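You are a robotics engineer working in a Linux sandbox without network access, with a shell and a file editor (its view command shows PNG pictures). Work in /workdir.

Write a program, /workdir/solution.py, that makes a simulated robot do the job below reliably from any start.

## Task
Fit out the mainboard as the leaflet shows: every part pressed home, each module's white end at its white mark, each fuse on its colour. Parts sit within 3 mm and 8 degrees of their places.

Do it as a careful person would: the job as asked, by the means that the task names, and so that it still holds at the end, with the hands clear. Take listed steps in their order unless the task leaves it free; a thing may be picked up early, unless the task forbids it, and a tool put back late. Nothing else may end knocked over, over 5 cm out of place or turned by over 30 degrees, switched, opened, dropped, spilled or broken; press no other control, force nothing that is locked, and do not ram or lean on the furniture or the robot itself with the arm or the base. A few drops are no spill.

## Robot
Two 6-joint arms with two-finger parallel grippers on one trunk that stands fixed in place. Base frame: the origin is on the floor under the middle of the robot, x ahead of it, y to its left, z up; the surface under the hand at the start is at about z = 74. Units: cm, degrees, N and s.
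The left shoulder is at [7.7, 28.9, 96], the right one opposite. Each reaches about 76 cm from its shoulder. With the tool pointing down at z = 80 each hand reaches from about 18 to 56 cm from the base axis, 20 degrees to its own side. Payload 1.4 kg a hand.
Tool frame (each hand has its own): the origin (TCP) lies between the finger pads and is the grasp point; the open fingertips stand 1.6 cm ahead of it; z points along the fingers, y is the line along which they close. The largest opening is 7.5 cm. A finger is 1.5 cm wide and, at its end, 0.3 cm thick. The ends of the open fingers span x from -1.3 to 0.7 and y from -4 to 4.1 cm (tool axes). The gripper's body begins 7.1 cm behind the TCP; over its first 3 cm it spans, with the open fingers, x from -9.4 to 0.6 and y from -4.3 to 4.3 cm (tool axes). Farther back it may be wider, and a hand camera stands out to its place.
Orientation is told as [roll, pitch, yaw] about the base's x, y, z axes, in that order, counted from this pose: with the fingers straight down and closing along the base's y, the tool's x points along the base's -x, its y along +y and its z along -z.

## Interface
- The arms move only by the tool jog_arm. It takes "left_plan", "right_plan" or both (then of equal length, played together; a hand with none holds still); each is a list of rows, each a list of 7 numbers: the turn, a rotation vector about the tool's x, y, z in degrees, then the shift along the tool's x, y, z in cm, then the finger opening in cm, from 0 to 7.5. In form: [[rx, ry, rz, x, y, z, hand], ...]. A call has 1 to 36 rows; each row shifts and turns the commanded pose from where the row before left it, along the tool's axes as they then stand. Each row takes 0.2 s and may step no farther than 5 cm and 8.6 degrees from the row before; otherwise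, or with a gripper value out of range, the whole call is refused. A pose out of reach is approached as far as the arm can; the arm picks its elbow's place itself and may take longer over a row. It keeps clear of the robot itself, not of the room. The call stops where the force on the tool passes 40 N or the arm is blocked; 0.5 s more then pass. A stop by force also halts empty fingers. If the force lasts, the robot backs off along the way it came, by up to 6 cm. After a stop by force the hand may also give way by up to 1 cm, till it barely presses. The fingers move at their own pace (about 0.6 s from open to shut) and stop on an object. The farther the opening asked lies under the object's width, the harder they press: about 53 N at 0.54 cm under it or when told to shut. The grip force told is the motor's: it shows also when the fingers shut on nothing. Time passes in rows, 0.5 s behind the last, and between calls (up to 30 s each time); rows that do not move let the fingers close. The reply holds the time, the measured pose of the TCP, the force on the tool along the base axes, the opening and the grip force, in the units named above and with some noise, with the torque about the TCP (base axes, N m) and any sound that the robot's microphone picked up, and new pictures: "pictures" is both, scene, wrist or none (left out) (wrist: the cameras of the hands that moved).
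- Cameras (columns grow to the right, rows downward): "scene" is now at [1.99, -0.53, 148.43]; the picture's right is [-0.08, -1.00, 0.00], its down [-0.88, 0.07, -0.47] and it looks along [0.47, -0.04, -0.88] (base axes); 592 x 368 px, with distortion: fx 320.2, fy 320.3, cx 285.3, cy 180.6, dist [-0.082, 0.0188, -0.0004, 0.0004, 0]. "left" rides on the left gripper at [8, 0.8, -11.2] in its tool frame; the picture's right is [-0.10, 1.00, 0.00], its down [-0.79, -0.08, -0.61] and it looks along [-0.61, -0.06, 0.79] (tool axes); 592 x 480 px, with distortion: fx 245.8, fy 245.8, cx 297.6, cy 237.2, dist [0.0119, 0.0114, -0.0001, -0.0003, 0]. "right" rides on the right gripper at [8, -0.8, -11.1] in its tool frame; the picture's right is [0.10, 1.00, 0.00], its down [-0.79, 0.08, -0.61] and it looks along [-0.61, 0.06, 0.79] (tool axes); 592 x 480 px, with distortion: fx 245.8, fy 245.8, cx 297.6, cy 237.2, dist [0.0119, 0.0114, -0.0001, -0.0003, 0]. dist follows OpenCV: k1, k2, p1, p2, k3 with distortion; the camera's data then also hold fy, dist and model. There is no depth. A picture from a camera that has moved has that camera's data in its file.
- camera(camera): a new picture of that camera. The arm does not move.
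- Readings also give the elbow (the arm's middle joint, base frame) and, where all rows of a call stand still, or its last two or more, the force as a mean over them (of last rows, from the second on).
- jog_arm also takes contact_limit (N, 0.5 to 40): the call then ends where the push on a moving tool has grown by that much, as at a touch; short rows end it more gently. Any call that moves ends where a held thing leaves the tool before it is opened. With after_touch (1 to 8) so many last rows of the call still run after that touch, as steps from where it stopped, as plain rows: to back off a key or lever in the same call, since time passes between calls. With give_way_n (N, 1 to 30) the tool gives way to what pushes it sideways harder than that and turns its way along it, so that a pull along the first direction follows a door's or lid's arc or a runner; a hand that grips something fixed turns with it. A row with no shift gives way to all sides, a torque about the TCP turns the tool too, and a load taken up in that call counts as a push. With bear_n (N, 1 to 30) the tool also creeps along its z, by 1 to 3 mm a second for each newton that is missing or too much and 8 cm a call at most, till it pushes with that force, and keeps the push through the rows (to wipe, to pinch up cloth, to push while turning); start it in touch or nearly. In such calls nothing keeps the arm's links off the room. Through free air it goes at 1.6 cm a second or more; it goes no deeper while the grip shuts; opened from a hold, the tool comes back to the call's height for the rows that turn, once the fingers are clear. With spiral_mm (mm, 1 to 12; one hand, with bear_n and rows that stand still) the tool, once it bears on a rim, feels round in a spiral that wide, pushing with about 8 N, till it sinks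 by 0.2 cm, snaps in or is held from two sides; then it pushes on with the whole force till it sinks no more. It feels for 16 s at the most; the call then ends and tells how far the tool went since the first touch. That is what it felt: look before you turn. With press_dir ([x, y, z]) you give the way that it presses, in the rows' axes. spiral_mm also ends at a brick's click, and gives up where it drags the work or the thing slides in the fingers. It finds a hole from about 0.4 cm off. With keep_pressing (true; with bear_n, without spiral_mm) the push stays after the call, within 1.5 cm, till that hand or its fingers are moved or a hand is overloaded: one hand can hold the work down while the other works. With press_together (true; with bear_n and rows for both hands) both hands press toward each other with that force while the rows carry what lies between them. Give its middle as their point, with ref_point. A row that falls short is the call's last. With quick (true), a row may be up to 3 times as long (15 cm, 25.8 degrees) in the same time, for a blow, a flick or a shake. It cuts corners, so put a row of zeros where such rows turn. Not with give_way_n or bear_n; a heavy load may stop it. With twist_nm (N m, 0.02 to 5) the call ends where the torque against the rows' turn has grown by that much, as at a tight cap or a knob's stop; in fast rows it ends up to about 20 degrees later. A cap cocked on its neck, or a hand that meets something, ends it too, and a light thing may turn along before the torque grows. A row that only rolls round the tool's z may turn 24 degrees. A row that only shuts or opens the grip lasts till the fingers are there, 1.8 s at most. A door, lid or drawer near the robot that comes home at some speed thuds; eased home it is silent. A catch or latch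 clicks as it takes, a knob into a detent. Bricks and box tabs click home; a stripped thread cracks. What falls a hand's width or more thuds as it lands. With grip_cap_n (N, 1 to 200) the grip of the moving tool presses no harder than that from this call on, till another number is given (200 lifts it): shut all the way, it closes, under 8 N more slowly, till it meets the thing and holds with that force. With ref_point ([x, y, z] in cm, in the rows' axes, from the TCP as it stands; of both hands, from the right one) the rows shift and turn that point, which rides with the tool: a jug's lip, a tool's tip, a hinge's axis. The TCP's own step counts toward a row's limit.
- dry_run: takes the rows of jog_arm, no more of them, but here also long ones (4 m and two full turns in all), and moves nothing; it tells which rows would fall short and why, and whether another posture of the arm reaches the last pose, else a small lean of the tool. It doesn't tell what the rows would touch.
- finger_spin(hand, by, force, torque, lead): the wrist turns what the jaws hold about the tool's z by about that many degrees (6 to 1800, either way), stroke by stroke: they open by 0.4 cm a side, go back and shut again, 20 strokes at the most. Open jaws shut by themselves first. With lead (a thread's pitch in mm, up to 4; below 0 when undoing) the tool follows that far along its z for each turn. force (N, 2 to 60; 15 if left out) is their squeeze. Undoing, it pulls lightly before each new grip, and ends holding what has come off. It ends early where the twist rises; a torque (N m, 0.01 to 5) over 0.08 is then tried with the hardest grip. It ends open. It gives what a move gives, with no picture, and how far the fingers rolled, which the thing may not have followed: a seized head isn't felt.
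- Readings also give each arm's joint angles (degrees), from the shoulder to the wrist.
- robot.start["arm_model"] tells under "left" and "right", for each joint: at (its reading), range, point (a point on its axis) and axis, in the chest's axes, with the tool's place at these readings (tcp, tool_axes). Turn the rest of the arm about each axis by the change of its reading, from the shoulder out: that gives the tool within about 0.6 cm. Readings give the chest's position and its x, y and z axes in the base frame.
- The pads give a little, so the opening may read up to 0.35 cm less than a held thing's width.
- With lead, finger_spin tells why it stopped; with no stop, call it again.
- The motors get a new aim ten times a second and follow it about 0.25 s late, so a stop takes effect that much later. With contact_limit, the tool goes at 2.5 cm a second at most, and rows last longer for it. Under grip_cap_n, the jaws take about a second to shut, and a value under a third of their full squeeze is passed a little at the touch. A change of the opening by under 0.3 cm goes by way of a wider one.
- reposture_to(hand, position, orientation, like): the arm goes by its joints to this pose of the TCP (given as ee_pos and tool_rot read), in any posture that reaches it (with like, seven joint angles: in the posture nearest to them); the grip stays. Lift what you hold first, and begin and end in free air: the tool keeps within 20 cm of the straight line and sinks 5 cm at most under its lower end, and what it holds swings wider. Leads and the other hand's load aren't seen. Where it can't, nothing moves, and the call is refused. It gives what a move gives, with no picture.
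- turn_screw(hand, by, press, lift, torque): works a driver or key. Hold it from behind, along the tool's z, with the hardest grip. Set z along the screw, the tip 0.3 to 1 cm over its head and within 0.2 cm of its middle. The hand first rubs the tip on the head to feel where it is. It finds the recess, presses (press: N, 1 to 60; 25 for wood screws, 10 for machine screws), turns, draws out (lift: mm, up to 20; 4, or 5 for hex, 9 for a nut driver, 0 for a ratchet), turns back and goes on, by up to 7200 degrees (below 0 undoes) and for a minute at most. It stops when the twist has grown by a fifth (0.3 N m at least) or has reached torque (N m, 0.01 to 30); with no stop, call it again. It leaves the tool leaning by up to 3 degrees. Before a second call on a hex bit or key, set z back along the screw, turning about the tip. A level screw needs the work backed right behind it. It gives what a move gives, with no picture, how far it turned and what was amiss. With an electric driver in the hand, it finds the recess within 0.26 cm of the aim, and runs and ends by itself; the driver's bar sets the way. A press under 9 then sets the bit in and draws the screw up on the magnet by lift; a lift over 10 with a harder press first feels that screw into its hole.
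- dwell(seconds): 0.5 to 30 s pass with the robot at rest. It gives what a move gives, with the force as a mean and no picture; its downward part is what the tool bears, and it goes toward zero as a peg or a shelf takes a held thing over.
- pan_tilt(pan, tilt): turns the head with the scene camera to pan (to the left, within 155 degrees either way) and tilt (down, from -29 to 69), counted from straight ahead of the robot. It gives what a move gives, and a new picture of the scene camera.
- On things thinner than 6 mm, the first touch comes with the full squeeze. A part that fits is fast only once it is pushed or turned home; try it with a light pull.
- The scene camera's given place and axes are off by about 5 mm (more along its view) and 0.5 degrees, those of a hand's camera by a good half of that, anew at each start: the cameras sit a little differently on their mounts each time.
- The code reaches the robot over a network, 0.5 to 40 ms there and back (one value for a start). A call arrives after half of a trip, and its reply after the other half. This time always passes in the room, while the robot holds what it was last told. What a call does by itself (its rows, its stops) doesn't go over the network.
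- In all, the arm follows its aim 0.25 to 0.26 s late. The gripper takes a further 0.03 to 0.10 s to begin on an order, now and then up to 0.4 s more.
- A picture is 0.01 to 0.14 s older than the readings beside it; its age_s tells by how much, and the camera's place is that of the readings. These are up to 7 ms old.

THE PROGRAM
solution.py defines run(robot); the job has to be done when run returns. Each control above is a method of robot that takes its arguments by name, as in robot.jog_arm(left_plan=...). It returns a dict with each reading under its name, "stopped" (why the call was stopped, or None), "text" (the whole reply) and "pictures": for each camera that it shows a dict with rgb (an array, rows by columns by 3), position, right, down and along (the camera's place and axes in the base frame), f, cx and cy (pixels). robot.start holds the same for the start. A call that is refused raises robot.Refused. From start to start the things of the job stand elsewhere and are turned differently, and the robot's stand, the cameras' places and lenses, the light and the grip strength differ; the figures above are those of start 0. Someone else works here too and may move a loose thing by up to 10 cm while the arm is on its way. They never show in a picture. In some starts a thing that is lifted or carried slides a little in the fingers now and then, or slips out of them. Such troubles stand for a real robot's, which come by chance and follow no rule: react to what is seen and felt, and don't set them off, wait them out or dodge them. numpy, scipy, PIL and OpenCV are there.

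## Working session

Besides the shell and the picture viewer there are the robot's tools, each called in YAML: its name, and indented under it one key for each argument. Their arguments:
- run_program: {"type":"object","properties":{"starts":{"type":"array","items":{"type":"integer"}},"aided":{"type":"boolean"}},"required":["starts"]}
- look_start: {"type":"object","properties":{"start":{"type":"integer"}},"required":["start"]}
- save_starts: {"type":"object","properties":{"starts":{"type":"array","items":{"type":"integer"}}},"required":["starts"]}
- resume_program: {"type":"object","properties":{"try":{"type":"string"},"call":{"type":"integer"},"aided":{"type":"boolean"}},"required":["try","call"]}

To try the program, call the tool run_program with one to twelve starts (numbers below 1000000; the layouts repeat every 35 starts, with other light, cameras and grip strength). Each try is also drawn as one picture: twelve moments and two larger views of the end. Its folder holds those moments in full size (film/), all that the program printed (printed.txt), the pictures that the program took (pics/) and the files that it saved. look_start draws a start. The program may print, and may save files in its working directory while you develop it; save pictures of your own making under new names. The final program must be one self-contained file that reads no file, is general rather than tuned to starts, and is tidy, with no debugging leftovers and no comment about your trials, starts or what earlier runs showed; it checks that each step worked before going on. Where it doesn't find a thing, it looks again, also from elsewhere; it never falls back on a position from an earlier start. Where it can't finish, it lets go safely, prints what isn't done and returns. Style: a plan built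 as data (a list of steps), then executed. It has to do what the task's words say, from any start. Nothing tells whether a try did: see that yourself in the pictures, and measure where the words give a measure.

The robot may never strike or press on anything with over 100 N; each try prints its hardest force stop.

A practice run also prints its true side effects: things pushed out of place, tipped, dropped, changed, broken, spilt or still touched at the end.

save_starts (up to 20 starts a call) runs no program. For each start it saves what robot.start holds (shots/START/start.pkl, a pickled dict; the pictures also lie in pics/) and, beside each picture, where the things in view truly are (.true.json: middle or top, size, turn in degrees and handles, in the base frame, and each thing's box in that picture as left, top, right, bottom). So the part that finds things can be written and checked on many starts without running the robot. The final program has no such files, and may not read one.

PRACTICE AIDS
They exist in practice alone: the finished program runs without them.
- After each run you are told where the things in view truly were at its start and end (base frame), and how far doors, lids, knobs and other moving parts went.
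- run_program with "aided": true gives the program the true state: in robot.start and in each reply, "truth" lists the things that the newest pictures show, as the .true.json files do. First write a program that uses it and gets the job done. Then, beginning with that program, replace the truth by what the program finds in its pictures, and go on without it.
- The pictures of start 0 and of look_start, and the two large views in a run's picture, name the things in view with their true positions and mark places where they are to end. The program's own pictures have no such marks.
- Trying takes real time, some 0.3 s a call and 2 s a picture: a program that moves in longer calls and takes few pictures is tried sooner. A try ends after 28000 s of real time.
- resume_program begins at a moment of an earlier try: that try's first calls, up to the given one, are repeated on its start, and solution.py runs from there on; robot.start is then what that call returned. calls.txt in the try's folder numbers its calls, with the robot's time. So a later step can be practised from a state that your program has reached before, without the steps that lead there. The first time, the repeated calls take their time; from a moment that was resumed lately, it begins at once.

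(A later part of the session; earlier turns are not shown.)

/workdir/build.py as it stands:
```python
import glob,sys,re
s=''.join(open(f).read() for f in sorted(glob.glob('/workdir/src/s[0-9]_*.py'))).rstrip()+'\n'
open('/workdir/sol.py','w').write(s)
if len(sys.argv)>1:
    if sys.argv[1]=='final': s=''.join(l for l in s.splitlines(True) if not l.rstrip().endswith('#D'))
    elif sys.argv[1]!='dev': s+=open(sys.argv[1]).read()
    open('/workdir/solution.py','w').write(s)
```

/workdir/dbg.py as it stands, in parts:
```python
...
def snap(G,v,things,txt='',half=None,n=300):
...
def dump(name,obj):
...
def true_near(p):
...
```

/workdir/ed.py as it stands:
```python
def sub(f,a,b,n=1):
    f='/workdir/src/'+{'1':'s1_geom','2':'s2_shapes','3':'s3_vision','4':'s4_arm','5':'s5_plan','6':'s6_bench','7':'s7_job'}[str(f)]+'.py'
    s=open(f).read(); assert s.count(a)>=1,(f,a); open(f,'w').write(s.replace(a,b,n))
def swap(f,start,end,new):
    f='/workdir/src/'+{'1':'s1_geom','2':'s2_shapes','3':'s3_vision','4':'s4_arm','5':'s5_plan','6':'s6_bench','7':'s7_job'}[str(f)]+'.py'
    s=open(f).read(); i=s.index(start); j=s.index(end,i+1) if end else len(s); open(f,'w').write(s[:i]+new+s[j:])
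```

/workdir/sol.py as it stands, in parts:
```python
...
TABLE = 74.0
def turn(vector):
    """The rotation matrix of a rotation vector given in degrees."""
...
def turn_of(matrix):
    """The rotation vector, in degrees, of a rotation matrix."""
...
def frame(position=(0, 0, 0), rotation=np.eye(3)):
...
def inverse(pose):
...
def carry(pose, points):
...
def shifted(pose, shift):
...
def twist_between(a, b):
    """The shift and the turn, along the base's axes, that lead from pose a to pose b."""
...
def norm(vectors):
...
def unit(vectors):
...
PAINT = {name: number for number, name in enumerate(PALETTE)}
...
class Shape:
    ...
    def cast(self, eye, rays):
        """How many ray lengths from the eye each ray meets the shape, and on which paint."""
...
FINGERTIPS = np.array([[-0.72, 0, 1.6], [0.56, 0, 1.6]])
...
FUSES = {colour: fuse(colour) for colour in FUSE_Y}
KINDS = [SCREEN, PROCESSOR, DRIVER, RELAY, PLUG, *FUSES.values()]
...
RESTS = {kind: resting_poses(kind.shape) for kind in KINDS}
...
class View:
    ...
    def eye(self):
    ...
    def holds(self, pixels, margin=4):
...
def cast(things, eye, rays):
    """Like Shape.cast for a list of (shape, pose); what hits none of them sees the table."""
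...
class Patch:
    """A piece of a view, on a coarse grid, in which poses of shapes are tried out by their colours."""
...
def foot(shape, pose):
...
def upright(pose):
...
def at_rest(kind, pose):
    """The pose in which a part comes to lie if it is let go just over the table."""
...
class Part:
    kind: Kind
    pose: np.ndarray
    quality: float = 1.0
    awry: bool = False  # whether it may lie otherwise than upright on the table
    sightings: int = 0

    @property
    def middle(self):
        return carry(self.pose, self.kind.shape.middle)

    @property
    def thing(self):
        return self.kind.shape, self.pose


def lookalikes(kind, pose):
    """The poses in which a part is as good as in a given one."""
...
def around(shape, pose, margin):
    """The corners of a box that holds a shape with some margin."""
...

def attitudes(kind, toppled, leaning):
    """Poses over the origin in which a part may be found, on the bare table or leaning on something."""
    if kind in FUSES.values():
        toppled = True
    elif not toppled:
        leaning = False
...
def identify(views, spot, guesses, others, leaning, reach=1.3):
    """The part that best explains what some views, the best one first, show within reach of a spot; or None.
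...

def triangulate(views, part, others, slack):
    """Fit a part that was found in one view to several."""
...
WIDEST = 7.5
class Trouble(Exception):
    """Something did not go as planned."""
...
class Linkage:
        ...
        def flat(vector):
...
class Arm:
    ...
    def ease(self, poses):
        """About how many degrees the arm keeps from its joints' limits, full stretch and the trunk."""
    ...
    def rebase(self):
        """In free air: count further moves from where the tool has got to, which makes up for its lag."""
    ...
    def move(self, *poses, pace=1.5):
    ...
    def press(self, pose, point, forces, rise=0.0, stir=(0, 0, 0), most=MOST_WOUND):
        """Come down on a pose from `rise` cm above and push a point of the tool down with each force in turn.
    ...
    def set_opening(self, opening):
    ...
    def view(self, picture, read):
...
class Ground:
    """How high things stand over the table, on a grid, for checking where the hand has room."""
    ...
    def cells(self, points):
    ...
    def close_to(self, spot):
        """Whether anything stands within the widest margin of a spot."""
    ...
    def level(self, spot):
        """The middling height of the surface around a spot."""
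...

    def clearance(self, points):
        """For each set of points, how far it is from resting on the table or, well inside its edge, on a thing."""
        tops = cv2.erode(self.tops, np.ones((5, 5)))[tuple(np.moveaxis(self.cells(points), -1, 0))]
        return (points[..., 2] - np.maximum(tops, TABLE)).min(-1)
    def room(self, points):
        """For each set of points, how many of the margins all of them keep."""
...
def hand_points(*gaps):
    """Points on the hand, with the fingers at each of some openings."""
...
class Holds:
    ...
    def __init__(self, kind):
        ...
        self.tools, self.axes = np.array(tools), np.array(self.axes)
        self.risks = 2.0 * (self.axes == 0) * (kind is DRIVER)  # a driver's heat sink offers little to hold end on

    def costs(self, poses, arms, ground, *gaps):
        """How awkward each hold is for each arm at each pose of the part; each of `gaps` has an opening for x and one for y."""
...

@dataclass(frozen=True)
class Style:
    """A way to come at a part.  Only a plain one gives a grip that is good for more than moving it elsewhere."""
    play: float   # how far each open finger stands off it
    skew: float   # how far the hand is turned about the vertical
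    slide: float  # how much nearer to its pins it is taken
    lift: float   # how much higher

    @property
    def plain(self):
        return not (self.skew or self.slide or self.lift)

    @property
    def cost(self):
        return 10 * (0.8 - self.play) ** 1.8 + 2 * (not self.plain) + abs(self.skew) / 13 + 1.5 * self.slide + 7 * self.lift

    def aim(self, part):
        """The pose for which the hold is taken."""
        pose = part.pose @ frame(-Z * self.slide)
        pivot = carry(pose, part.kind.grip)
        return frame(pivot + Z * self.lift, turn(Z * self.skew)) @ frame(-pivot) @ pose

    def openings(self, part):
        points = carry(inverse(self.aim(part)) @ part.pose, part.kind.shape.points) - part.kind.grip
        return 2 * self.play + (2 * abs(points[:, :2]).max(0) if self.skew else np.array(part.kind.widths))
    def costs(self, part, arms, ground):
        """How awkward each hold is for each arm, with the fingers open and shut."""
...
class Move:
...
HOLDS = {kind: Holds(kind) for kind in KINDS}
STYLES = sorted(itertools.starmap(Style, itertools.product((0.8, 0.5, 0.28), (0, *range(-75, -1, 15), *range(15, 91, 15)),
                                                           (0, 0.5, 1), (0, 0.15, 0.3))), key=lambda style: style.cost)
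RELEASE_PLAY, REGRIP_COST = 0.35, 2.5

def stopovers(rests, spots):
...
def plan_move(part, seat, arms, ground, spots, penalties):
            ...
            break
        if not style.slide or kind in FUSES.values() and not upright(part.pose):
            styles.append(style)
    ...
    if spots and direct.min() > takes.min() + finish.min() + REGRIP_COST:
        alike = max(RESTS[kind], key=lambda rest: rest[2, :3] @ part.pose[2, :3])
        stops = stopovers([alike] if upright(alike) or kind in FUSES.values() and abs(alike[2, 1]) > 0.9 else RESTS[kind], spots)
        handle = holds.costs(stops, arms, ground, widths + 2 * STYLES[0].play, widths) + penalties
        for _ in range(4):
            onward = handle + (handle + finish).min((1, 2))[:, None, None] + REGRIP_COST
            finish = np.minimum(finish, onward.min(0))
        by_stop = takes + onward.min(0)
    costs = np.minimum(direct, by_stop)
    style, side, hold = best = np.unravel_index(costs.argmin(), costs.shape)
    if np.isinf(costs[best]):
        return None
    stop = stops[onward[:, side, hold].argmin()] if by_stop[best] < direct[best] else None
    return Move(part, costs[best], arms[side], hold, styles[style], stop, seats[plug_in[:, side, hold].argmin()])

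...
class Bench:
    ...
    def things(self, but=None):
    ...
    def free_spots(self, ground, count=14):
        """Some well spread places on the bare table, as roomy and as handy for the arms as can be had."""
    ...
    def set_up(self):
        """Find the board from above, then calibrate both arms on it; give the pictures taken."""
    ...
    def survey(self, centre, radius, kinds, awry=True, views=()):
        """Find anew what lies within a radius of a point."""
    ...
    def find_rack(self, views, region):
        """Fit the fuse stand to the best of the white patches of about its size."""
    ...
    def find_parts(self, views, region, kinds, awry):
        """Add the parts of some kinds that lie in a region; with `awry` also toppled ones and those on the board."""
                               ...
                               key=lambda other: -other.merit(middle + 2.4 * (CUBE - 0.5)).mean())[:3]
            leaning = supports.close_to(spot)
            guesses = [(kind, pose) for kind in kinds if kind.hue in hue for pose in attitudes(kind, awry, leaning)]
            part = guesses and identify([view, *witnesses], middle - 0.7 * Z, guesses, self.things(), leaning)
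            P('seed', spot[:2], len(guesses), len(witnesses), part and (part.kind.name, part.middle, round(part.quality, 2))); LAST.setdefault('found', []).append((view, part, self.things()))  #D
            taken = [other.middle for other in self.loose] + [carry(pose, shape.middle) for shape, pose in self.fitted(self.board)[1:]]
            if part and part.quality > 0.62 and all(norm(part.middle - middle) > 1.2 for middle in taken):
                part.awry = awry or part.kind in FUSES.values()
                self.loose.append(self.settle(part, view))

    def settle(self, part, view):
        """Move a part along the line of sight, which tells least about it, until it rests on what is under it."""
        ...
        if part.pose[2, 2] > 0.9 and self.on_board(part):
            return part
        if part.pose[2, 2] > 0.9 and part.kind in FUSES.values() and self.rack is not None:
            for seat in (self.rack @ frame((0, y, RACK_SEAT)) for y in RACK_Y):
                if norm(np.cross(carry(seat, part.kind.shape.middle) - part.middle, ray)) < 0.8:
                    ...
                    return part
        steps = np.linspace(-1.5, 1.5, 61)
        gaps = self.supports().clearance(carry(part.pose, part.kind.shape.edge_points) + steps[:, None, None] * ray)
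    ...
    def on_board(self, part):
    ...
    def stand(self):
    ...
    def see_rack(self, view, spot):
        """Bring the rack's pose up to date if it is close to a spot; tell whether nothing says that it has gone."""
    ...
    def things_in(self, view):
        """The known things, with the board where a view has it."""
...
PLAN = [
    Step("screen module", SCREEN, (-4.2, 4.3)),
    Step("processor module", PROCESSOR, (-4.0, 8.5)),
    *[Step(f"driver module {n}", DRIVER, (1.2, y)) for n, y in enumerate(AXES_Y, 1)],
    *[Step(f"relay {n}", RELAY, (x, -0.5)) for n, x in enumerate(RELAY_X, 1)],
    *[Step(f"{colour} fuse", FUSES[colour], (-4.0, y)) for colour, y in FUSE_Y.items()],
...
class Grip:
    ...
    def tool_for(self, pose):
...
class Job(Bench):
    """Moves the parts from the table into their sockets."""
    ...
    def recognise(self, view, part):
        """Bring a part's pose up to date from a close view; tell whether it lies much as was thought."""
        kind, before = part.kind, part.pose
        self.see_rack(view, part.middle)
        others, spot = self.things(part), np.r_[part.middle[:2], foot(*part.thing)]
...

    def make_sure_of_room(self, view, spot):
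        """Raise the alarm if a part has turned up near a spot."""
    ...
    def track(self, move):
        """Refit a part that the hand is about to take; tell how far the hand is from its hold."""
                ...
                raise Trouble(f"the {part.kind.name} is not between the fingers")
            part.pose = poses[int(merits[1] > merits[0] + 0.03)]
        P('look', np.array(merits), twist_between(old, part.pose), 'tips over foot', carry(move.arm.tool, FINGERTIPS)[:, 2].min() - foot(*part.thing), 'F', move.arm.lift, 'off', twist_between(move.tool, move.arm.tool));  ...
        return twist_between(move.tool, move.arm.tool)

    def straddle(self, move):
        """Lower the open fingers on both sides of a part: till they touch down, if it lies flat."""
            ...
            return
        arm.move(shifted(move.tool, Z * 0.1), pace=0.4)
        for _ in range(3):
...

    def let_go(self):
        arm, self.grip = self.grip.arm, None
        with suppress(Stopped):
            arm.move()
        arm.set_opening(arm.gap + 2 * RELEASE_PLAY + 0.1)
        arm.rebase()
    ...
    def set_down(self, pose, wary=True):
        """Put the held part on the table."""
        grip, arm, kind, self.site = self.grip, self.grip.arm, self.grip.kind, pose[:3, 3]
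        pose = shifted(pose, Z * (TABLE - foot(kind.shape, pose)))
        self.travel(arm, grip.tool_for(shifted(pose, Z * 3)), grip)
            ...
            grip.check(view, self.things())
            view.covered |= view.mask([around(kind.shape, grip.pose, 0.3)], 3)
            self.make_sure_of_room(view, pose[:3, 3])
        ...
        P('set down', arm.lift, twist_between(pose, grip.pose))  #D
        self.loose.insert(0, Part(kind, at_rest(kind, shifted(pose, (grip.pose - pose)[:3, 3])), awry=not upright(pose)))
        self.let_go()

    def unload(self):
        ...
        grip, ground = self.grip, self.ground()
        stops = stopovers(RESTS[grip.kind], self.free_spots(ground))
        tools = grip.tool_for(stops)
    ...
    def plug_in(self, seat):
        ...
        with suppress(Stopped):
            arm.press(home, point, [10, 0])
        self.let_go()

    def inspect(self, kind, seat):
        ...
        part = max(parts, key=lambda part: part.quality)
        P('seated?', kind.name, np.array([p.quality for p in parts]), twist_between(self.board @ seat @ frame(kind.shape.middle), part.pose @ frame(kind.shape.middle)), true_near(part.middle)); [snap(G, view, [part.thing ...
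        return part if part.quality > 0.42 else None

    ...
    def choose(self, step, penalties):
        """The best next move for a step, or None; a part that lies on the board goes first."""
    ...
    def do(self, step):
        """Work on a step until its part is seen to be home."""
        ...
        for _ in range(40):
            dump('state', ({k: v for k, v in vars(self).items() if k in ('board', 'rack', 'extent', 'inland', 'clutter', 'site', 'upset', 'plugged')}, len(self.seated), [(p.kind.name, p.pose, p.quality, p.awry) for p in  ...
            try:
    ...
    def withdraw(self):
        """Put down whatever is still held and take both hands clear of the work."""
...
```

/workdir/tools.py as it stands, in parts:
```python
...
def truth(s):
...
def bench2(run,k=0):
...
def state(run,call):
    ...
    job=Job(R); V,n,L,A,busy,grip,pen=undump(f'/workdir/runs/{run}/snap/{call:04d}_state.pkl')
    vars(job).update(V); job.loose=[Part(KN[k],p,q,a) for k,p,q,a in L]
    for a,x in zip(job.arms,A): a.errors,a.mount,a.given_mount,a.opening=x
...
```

View /workdir/v/a.png

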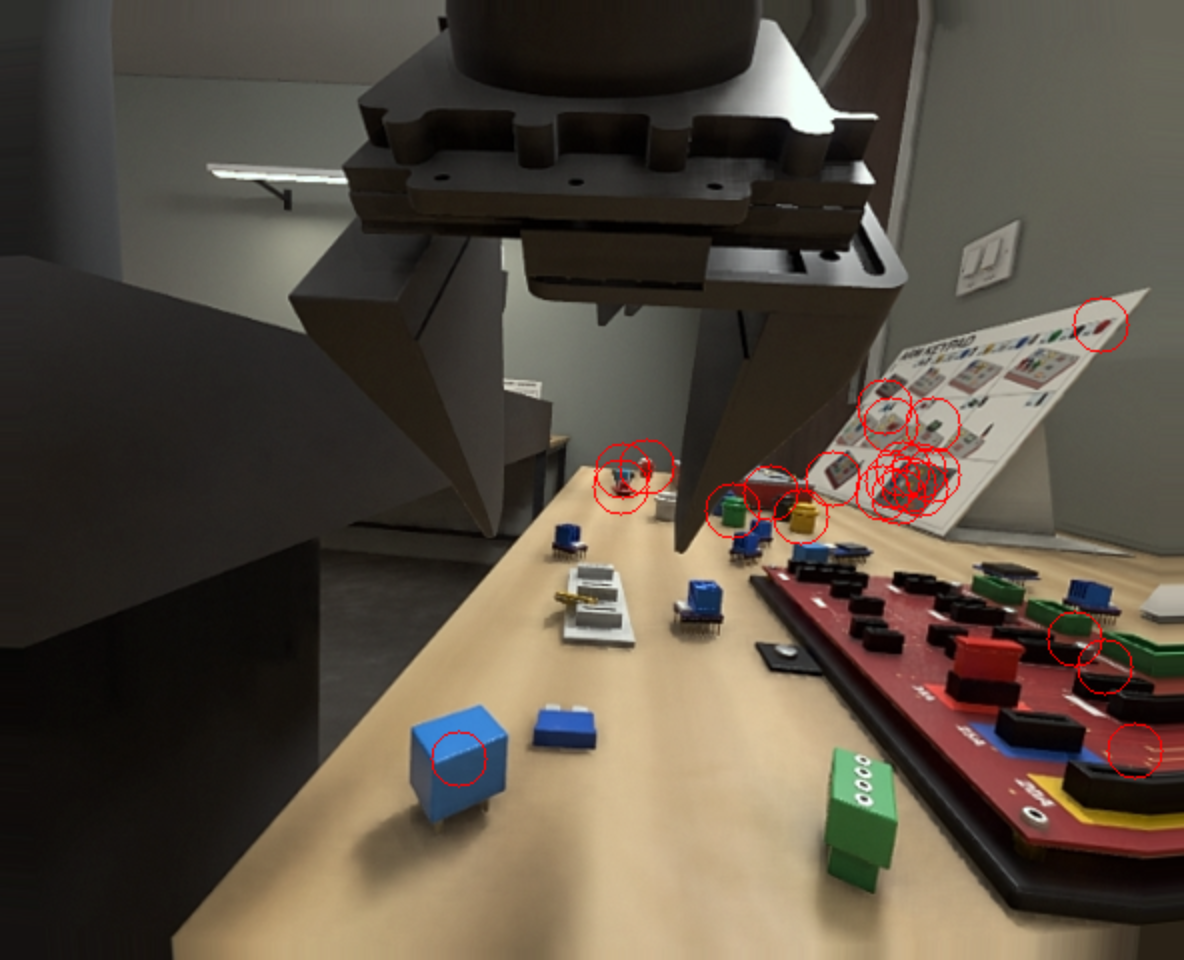

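```bash
cd /workdir && cp -r src old/src_ctx9a && cat > p1.py <<'E'
from ed import *
# ---- vision
sub(3,'''    sightings: int = 0

    @property
    def middle(self):
        return carry(self.pose, self.kind.shape.middle)
''','''    floor: float = TABLE  # the height of the surface that most of it lies on
    sightings: int = 0

    @property
    def middle(self):
        return carry(self.pose, self.kind.shape.middle)

    @property
    def levelled(self):
        """Its pose if it stands; else the pose that it would have on its floor if it leant on nothing."""
        return self.pose if self.pose[2, 2] > 0.9 else shifted(at_rest(self.kind, self.pose), Z * (self.floor - TABLE))
''')
sub(3,'''def attitudes(kind, toppled, leaning):''','''def presence(view, part, others):
    """From -1 to 1: whether a view shows a part's colours rather than those of what it would hide."""
    patch = Patch(view, around(*part.thing, 0.3), 0.01, cells=44)
    rays, likeness = patch.rays.reshape(-1, 3), patch.likeness[patch.inner].reshape(-1, len(PAINT))
    without, with_it = (cast(things, view.eye, rays)[1] for things in (others, [*others, part.thing]))
    telling = np.flatnonzero(with_it != PAINT["pin"])
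    gains = likeness[telling, with_it[telling]] - likeness[telling, without[telling]]
    return gains.sum() / (abs(gains).sum() + 1e-6)


def attitudes(kind, toppled, leaning=False):''')
sub(3,'''def triangulate(views''','''def likelier(plain, odd):
    """Of two explanations, either of which may be None, the plain one unless the odd one is clearly better."""
    return odd if not plain or odd and odd.quality > plain.quality + 0.08 else plain


def triangulate(views''')
# ---- planning
sub(5,'''    def clearance(self, points):
        """For each set of points, how far it is from resting on the table or, well inside its edge, on a thing."""
        tops = cv2.erode(self.tops, np.ones((5, 5)))[tuple(np.moveaxis(self.cells(points), -1, 0))]''','''    def clearance(self, points, inset):
        """For each set of points, how far it is from resting on the table or, so many cells inside its edge, on a thing."""
        tops = cv2.erode(self.tops, np.ones((2 * inset + 1,) * 2))[tuple(np.moveaxis(self.cells(points), -1, 0))]''')
swap(5,'''    play: float   # how far''','''    def openings(self''','''    play: float  # how far each open finger stands off it
    skew: float  # how far the hand is turned about the vertical
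    lift: float  # how much higher it is taken

    @property
    def plain(self):
        return not (self.skew or self.lift)

    @property
    def cost(self):
        return 10 * (0.8 - self.play) ** 1.8 + 2 * (not self.plain) + abs(self.skew) / 11 + 5 * self.lift

    def aim(self, part):
        """The pose for which the hold is taken; a lying fuse is best held by the middle of its body."""
        pose = part.levelled @ frame(-Z * 0.35 * (lying_fuse(part) and not self.plain))
        pivot = carry(pose, part.kind.grip)
        return frame(pivot + Z * self.lift, turn(Z * self.skew)) @ frame(-pivot) @ pose

''')
sub(5,'''@dataclass(frozen=True)
class Style:''','''def lying_fuse(part):
    return part.kind in FUSES.values() and abs(part.levelled[2, 1]) > 0.9


@dataclass(frozen=True)
class Style:''')
sub(5,"points = carry(inverse(self.aim(part)) @ part.pose, part.kind.shape.points)","points = carry(inverse(self.aim(part)) @ part.levelled, part.kind.shape.points)")
swap(5,"STYLES = sorted(","RELEASE_PLAY","""STYLES = sorted(itertools.starmap(Style, itertools.product((0.8, 0.5, 0.28), range(-45, 46, 15), (0, 0.2, 0.55, 0.9))),
                key=lambda style: style.cost)
""")
sub(5,"RELEASE_PLAY, REGRIP_COST = 0.35, 2.5","RELEASE_PLAY, REGRIP_COST, DEAD_END_COST = 0.35, 2.5, 40")
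sub(5,"if not style.slide or kind in FUSES.values() and not upright(part.pose):","if style.lift < 0.3 or lying_fuse(part):")
swap(5,"        alike = max(RESTS","    costs = np.minimum(direct",'''        alike = max(RESTS[kind], key=lambda rest: rest[2, :3] @ part.pose[2, :3])
        stops = stopovers([alike] if upright(alike) or lying_fuse(part) else RESTS[kind], spots)
        handle = holds.costs(stops, arms, ground, widths + 2 * STYLES[0].play, widths) + penalties
        release = np.array([handle[..., others] + 3 * abs(tip) for tip, others in holds.tipped.items()])
        for _ in range(4):
            onward = release + (handle + finish).min((1, 2), initial=DEAD_END_COST)[:, None, None] + REGRIP_COST
            finish = np.minimum(finish, onward.min((0, 1)))
        by_stop = takes + onward.min((0, 1))
''')
swap(5,"    stop = stops[onward","    return Move(",'''    stop = None
    if by_stop[best] < direct[best]:
        tip, place = np.unravel_index(onward[..., side, hold].argmin(), onward.shape[:2])
        stop = stops[place] @ holds.tools[list(holds.tipped.values())[tip][hold]] @ inverse(holds.tools[hold])
''')
sub(5,'''        self.risks = 2.0''','''        # A part that is let go a little tipped falls into place; the hand then stands as for a neighbouring hold.
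        self.tipped = {steps: np.roll(np.arange(len(tools)).reshape(4, -1), steps, 1).ravel() for steps in (0, -2, 2)}
        self.risks = 2.0''')
sub(5,"handle[..., others] + 3 * abs(tip)","handle[..., others] + 2 * abs(tip)")
# ---- bench
swap(6,"            leaning = supports.close_to(spot)","            P('seed'",'''            part, sights = None, [view, *witnesses]
            for leaning in (False, True)[:1 + supports.close_to(spot)]:
                guesses = [(kind, pose) for kind in kinds if kind.hue in hue for pose in attitudes(kind, awry, leaning)]
                if guesses and not (part and part.quality > 0.82):
                    part = likelier(part, identify(sights, middle - 0.7 * Z, guesses, self.things(), leaning))
''')
sub(6,'''                part.awry = awry or part.kind in FUSES.values()
                self.loose.append(self.settle(part, view))
''','''                part.awry = awry or part.kind in FUSES.values()
                if not self.on_board(part) or min(presence(sight, part, self.things_in(sight)) for sight in sights[:2]) > 0.2:
                    self.loose.append(self.settle(part, view))
''')
swap(6,"        steps = np.linspace(-1.5","        return part\n\n    def on_board",'''        steps, supports = np.linspace(-1.5, 1.5, 61), self.supports()
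        gaps = supports.clearance(carry(part.pose, part.kind.shape.edge_points) + steps[:, None, None] * ray, 2)
        part.pose = shifted(part.pose, ray * steps[(abs(gaps) + 0.1 * abs(steps)).argmin()])
        part.floor = min(supports.level(carry(part.pose, part.kind.grip)), foot(*part.thing) + 0.2)
''')
# ---- job
swap(7,"        kind, before = part.kind, part.pose\n","    def make_sure_of_room",'''        kind, before = part.kind, part.levelled
        self.see_rack(view, part.middle)
        others, spot = self.things(part), np.r_[part.middle[:2], foot(*part.thing)]
        found = identify([view], spot, [(kind, shifted(part.pose, -spot))], others, False, 2)
        LAST['prior'] = found and round(found.quality, 2)  #D
        if not found or found.quality < 0.82:
            other = identify([view], np.r_[spot[:2], part.floor], [(kind, pose) for pose in attitudes(kind, part.awry)], others, False, 2)
            if other and other.quality > 0.58:
                found = likelier(found, other) if part.awry else likelier(other, found)
        P('hover', LAST['prior'], found and found.quality, found and twist_between(part.pose, found.pose), LAST['options']); snap(G, view, [(found or part).thing], 'hover'); dump('hover', (kind.name, view, self.busy.tool, self.busy.gap, (found or part).pose, others))  #D
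        if not found or found.quality < (0.5 if kind in FUSES.values() else 0.58):
            self.loose.remove(part)
            raise Trouble(f"the {kind.name} is no longer where it was")
        found = self.settle(found, view) if part.awry else found
        part.pose, part.floor = max(lookalikes(kind, found.pose), key=lambda pose: np.trace(inverse(before) @ pose)), found.floor
        return norm(turn_of(inverse(before) @ part.levelled)) < 9

''')
sub(7,'''            part.pose = poses[int(merits[1] > merits[0] + 0.03)]
''','''            height, part.pose = part.middle[2], poses[int(merits[1] > merits[0] + 0.03)]
            part.floor += part.middle[2] - height
''')
swap(7,"    def straddle(self","        arm.move(shifted(move.tool, Z * 0.1)",'''    def landing(self, move):
        """The pose in which the open fingers, rolled to suit, both come down on what is beside a lying part."""
        part, tool, supports = move.part, move.tool, self.supports()
        span, seen_too_high = move.opening - move.style.play, part.floor - supports.level(carry(part.pose, part.kind.grip))
        points = hand_points(round(move.opening, 1), round(span - move.style.play, 1))
        drops = [supports.clearance(carry(tool, points[side * points[:, 1] > 0]) - Z * seen_too_high, 0) for side in (-1, 1)]
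        drops = np.minimum(drops, move.style.lift + 0.5)
        roll = np.degrees(np.clip((drops[1] - drops[0]) / span, -0.3, 0.3)) * unit(np.cross(Z, tool[:3, 1]))
        tips = carry(tool, FINGERTIPS.mean(0))
        P('  landing', drops, seen_too_high, roll)  #D
        return frame(tips - Z * drops.mean(), turn(roll)) @ frame(-tips) @ tool

    def straddle(self, move):
        """Lower the open fingers on both sides of a part: till they touch down, if it lies flat."""
        arm, part = move.arm, move.part
        arm.opening = min(move.opening, WIDEST)
        for _ in range(3):
            top = carry(part.pose, part.kind.shape.points)[:, 2].max()
            arm.move(shifted(move.tool, Z * (top + 0.5 - carry(move.tool, FINGERTIPS)[:, 2].min())), pace=1)
            off = self.track(move)
            arm.rebase()
            if norm(off[:2]) < 0.6 * move.style.play:
                break
        tips = carry(move.tool, FINGERTIPS)[:, 2]
        if tips.min() - move.style.lift < foot(part.kind.shape, part.levelled) + 0.4:
            for attempt in range(4):
                arm.press(shifted(self.landing(move), -Z * 0.2), FINGERTIPS[tips.argmin()], [2, 4], rise=1.5)
                self.track(move)
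                if norm(twist_between(self.landing(move), arm.tool)[:2]) < 0.25 or attempt == 3:
                    break
                arm.move(shifted(self.landing(move), Z * 1.5))
                arm.rebase()
            arm.move()
            return
''')
sub(7,'''    def let_go(self):
        arm, self.grip = self.grip.arm, None
        with suppress(Stopped):
            arm.move()
        arm.set_opening(arm.gap + 2 * RELEASE_PLAY + 0.1)''','''    def let_go(self, play):
        arm, self.grip = self.grip.arm, None
        with suppress(Stopped):
            arm.move()
        arm.set_opening(arm.gap + 2 * play + 0.1)''')
sub(7,'''        """Put the held part on the table."""
        grip, arm, kind, self.site = self.grip, self.grip.arm, self.grip.kind, pose[:3, 3]
''','''        """Put the held part on the table; a fuse held by its faces is tipped so that it falls flat."""
        grip, arm, kind, self.site = self.grip, self.grip.arm, self.grip.kind, pose[:3, 3]
        if arm.gap < 0.8:
            tipped = [frame(self.site, turn(angle * unit(np.cross(Z, grip.tool_for(pose)[:3, 1])))) @ frame(-self.site) @ pose for angle in (-25, 25)]
            pose = max(tipped, key=lambda option: arm.ease(grip.tool_for(option)))
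''')
sub(7,"around(kind.shape, grip.pose, 0.3)], 3)","around(kind.shape, grip.pose, 0.8)], 3)")
sub(7,'''awry=not upright(pose)))
        self.let_go()''','''awry=not upright(pose) or arm.gap < 0.8))
        self.let_go(STYLES[0].play)''')
sub(7,'''            arm.press(home, point, [10, 0])
        self.let_go()''','''            arm.press(home, point, [10, 0])
        self.let_go(RELEASE_PLAY)''')
sub(7,"stops = stopovers(RESTS[grip.kind], self.free_spots(ground))","stops = stopovers([np.eye(4), *RESTS[grip.kind]], self.free_spots(ground))")
sub(7,"return part if part.quality > 0.42 else None","return part if part.quality > 0.35 and min(presence(view, part, others) for view in views) > 0.2 else None")
sub(7,"true_near(part.middle)); [snap","np.array([presence(view, part, others) for view in views]), true_near(part.middle)); [snap")
sub(7,"p.pose, p.quality, p.awry)","p.pose, p.quality, p.awry, p.floor)")
E
python3 p1.py && python3 build.py && sed -i 's/job.loose=\[Part(KN\[k\],p,q,a) for k,p,q,a in L\]/job.loose=[Part(KN[k],*r) for k,*r in L]/' tools.py && cat > b5.py <<'E'
from tools import *
import glob,sys
from multiprocessing import Pool
def one(a):
    run,k=a; job,views,c,r=bench2(run,k); job.loose=[] if k==0 else job.loose
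    region=job.extent&(norm(job.PLACES-c[:2])<r); job.find_rack(views,region); t0=time.time()
    if job.rack is None: return run+' no rack'
    region&=norm(job.PLACES-job.rack[:2,3])<8
    job.find_parts(views,region,KINDS,k>0); o=f'{run} {k} {time.time()-t0:.0f}s'
    s=int(run.split('start')[1])%35
    for p in job.loose:
        if p.kind in FUSES.values() and job.supports().close_to(p.middle):
            t=[t for t in truth(s) if t['name']==p.kind.name]
            st=[s for s in PLAN if s.kind is p.kind][0]; t0=time.time(); m=job.choose(st,np.zeros((2,240)))
            o+=f"\n   {p.kind.name} q{p.quality:.2f} {p.middle} up {p.pose[2,:3]} floor {p.floor:.2f} true {t and (t[0]['centre'],t[0]['tilt'])}"
            if m:
                T=m.tool; job.landing(m); L=job.landing(m)
                o+=f"\n       {m.arm.side} ax{m.axis} tilt {np.degrees(np.arctan2(T[2,0],-T[2,2])):.0f} {tuple(vars(m.style).values())} cost {m.cost:.1f} tips {carry(L,FINGERTIPS)[:,2].min():.2f} roll {np.degrees(np.arcsin(L[2,1])):.0f} {time.time()-t0:.0f}s"
    return o
A=[(r.split('/')[1],0) for r in sorted(glob.glob('runs/033_*'))]+[('033_start2',1),('033_start2',2),('033_start1',2),('033_start1',3),('033_start22',1)]
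for o in Pool(2).imap(one,A): print(o,flush=True)
E
timeout 570 python3 b5.py 2>&1 | cut -c1-200
```

```text
033_start1 0 3s
   yellow fuse q0.75 [21.9   3.5  74.27] up [0.01 1.   0.06] floor 74.00 true ([21.2, 2.9, 74.4], 86)
033_start11 0 5s
   yellow fuse q0.82 [30.81 -4.43 75.58] up [-0.    0.02  1.  ] floor 74.00 true ([30.8, -4.4, 75.5], 0)
033_start12 0 4s
   yellow fuse q0.80 [24.71 -2.12 75.11] up [-0.02  0.9  -0.44] floor 74.43 true ([24.4, -2.2, 75.0], 111)
033_start2 0 2s
   yellow fuse q0.84 [30.57 19.21 74.55] up [-0.    1.    0.06] floor 74.33 true ([30.7, 18.4, 74.6], 87)
033_start20 0 2s
   red fuse q0.82 [33.28 19.5  74.55] up [0.   1.   0.04] floor 74.00 true ([34.3, 20.1, 74.6], 107)
033_start22 0 2s
   red fuse q0.87 [20.77 -6.9  74.6 ] up [-0.01  1.    0.06] floor 74.00 true ([21.1, -7.2, 74.4], 81)
033_start29 0 2s
   yellow fuse q0.83 [42.43 -0.85 74.65] up [-0.    1.    0.06] floor 74.41 true ([41.4, -0.2, 74.6], 87)
033_start30 0 4s
   yellow fuse q0.83 [26.15  6.38 75.84] up [0.   0.01 1.  ] floor 74.00 true ([25.9, 6.4, 75.5], 0)
033_start2 1 4s
   yellow fuse q0.76 [30.45 19.33 74.59] up [0.01 1.   0.06] floor 74.37 true ([30.7, 18.4, 74.6], 87)
       left ax0 tilt 3 (0.8, 0, 0.55) cost 12.2 tips 74.37 roll -0 1s
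033_start2 2 3s
   yellow fuse q0.86 [30.29 19.32 74.71] up [-0.    1.    0.06] floor 74.46 true ([30.7, 18.4, 74.6], 87)
       left ax0 tilt 3 (0.8, 0, 0.55) cost 12.2 tips 74.46 roll -0 1s
033_start1 2 4s
   yellow fuse q0.72 [21.87  3.41 74.27] up [0.01 1.   0.04] floor 74.00 true ([21.2, 2.9, 74.4], 86)
       right ax0 tilt 39 (0.5, 15, 0.9) cost 19.4 tips 74.34 roll 14 2s
033_start1 3 3s
   yellow fuse q0.77 [21.27  4.14 74.22] up [0.   1.   0.06] floor 74.00 true ([21.2, 2.9, 74.4], 86)
       right ax0 tilt 15 (0.8, -45, 0.9) cost 20.4 tips 74.14 roll -4 1s
033_start22 1 1s
   red fuse q0.87 [20.39 -6.26 74.68] up [-0.01  1.    0.06] floor 74.00 true ([21.1, -7.2, 74.4], 81)
       right ax0 tilt 27 (0.28, 15, 0.9) cost 25.3 tips 74.23 roll 11 1s
```

```bash
cd /workdir && cat > rackf.py <<'E'


def run(robot):
    robot = Rec(robot)
    job = Job(robot)
    try:
        views = job.set_up()
        job.survey(job.board[:3, 3], 36, KINDS, False, views)
        near = min((p for p in job.loose if p.kind in FUSES.values()), key=lambda p: Ground(job.stand()).room(p.middle[None, None] * [1, 1, 0])[0] + 0.01 * norm(p.middle - job.rack[:3, 3]))
        PLAN[:] = [s for s in PLAN if s.kind is near.kind]
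        old = job.advance
        def advance(*a):
            if __import__('dbg').N[0] > 260: raise robot.Refused('too long')
            old(*a)
        job.advance = advance
        job.do(PLAN[0])
    except (Trouble, robot.Refused) as trouble:
        print(trouble)
    job.withdraw()
    print(len(job.seated), 'seated')
E
python3 build.py rackf.py && python3 -c "import solution"
```

```text
(no output)
```

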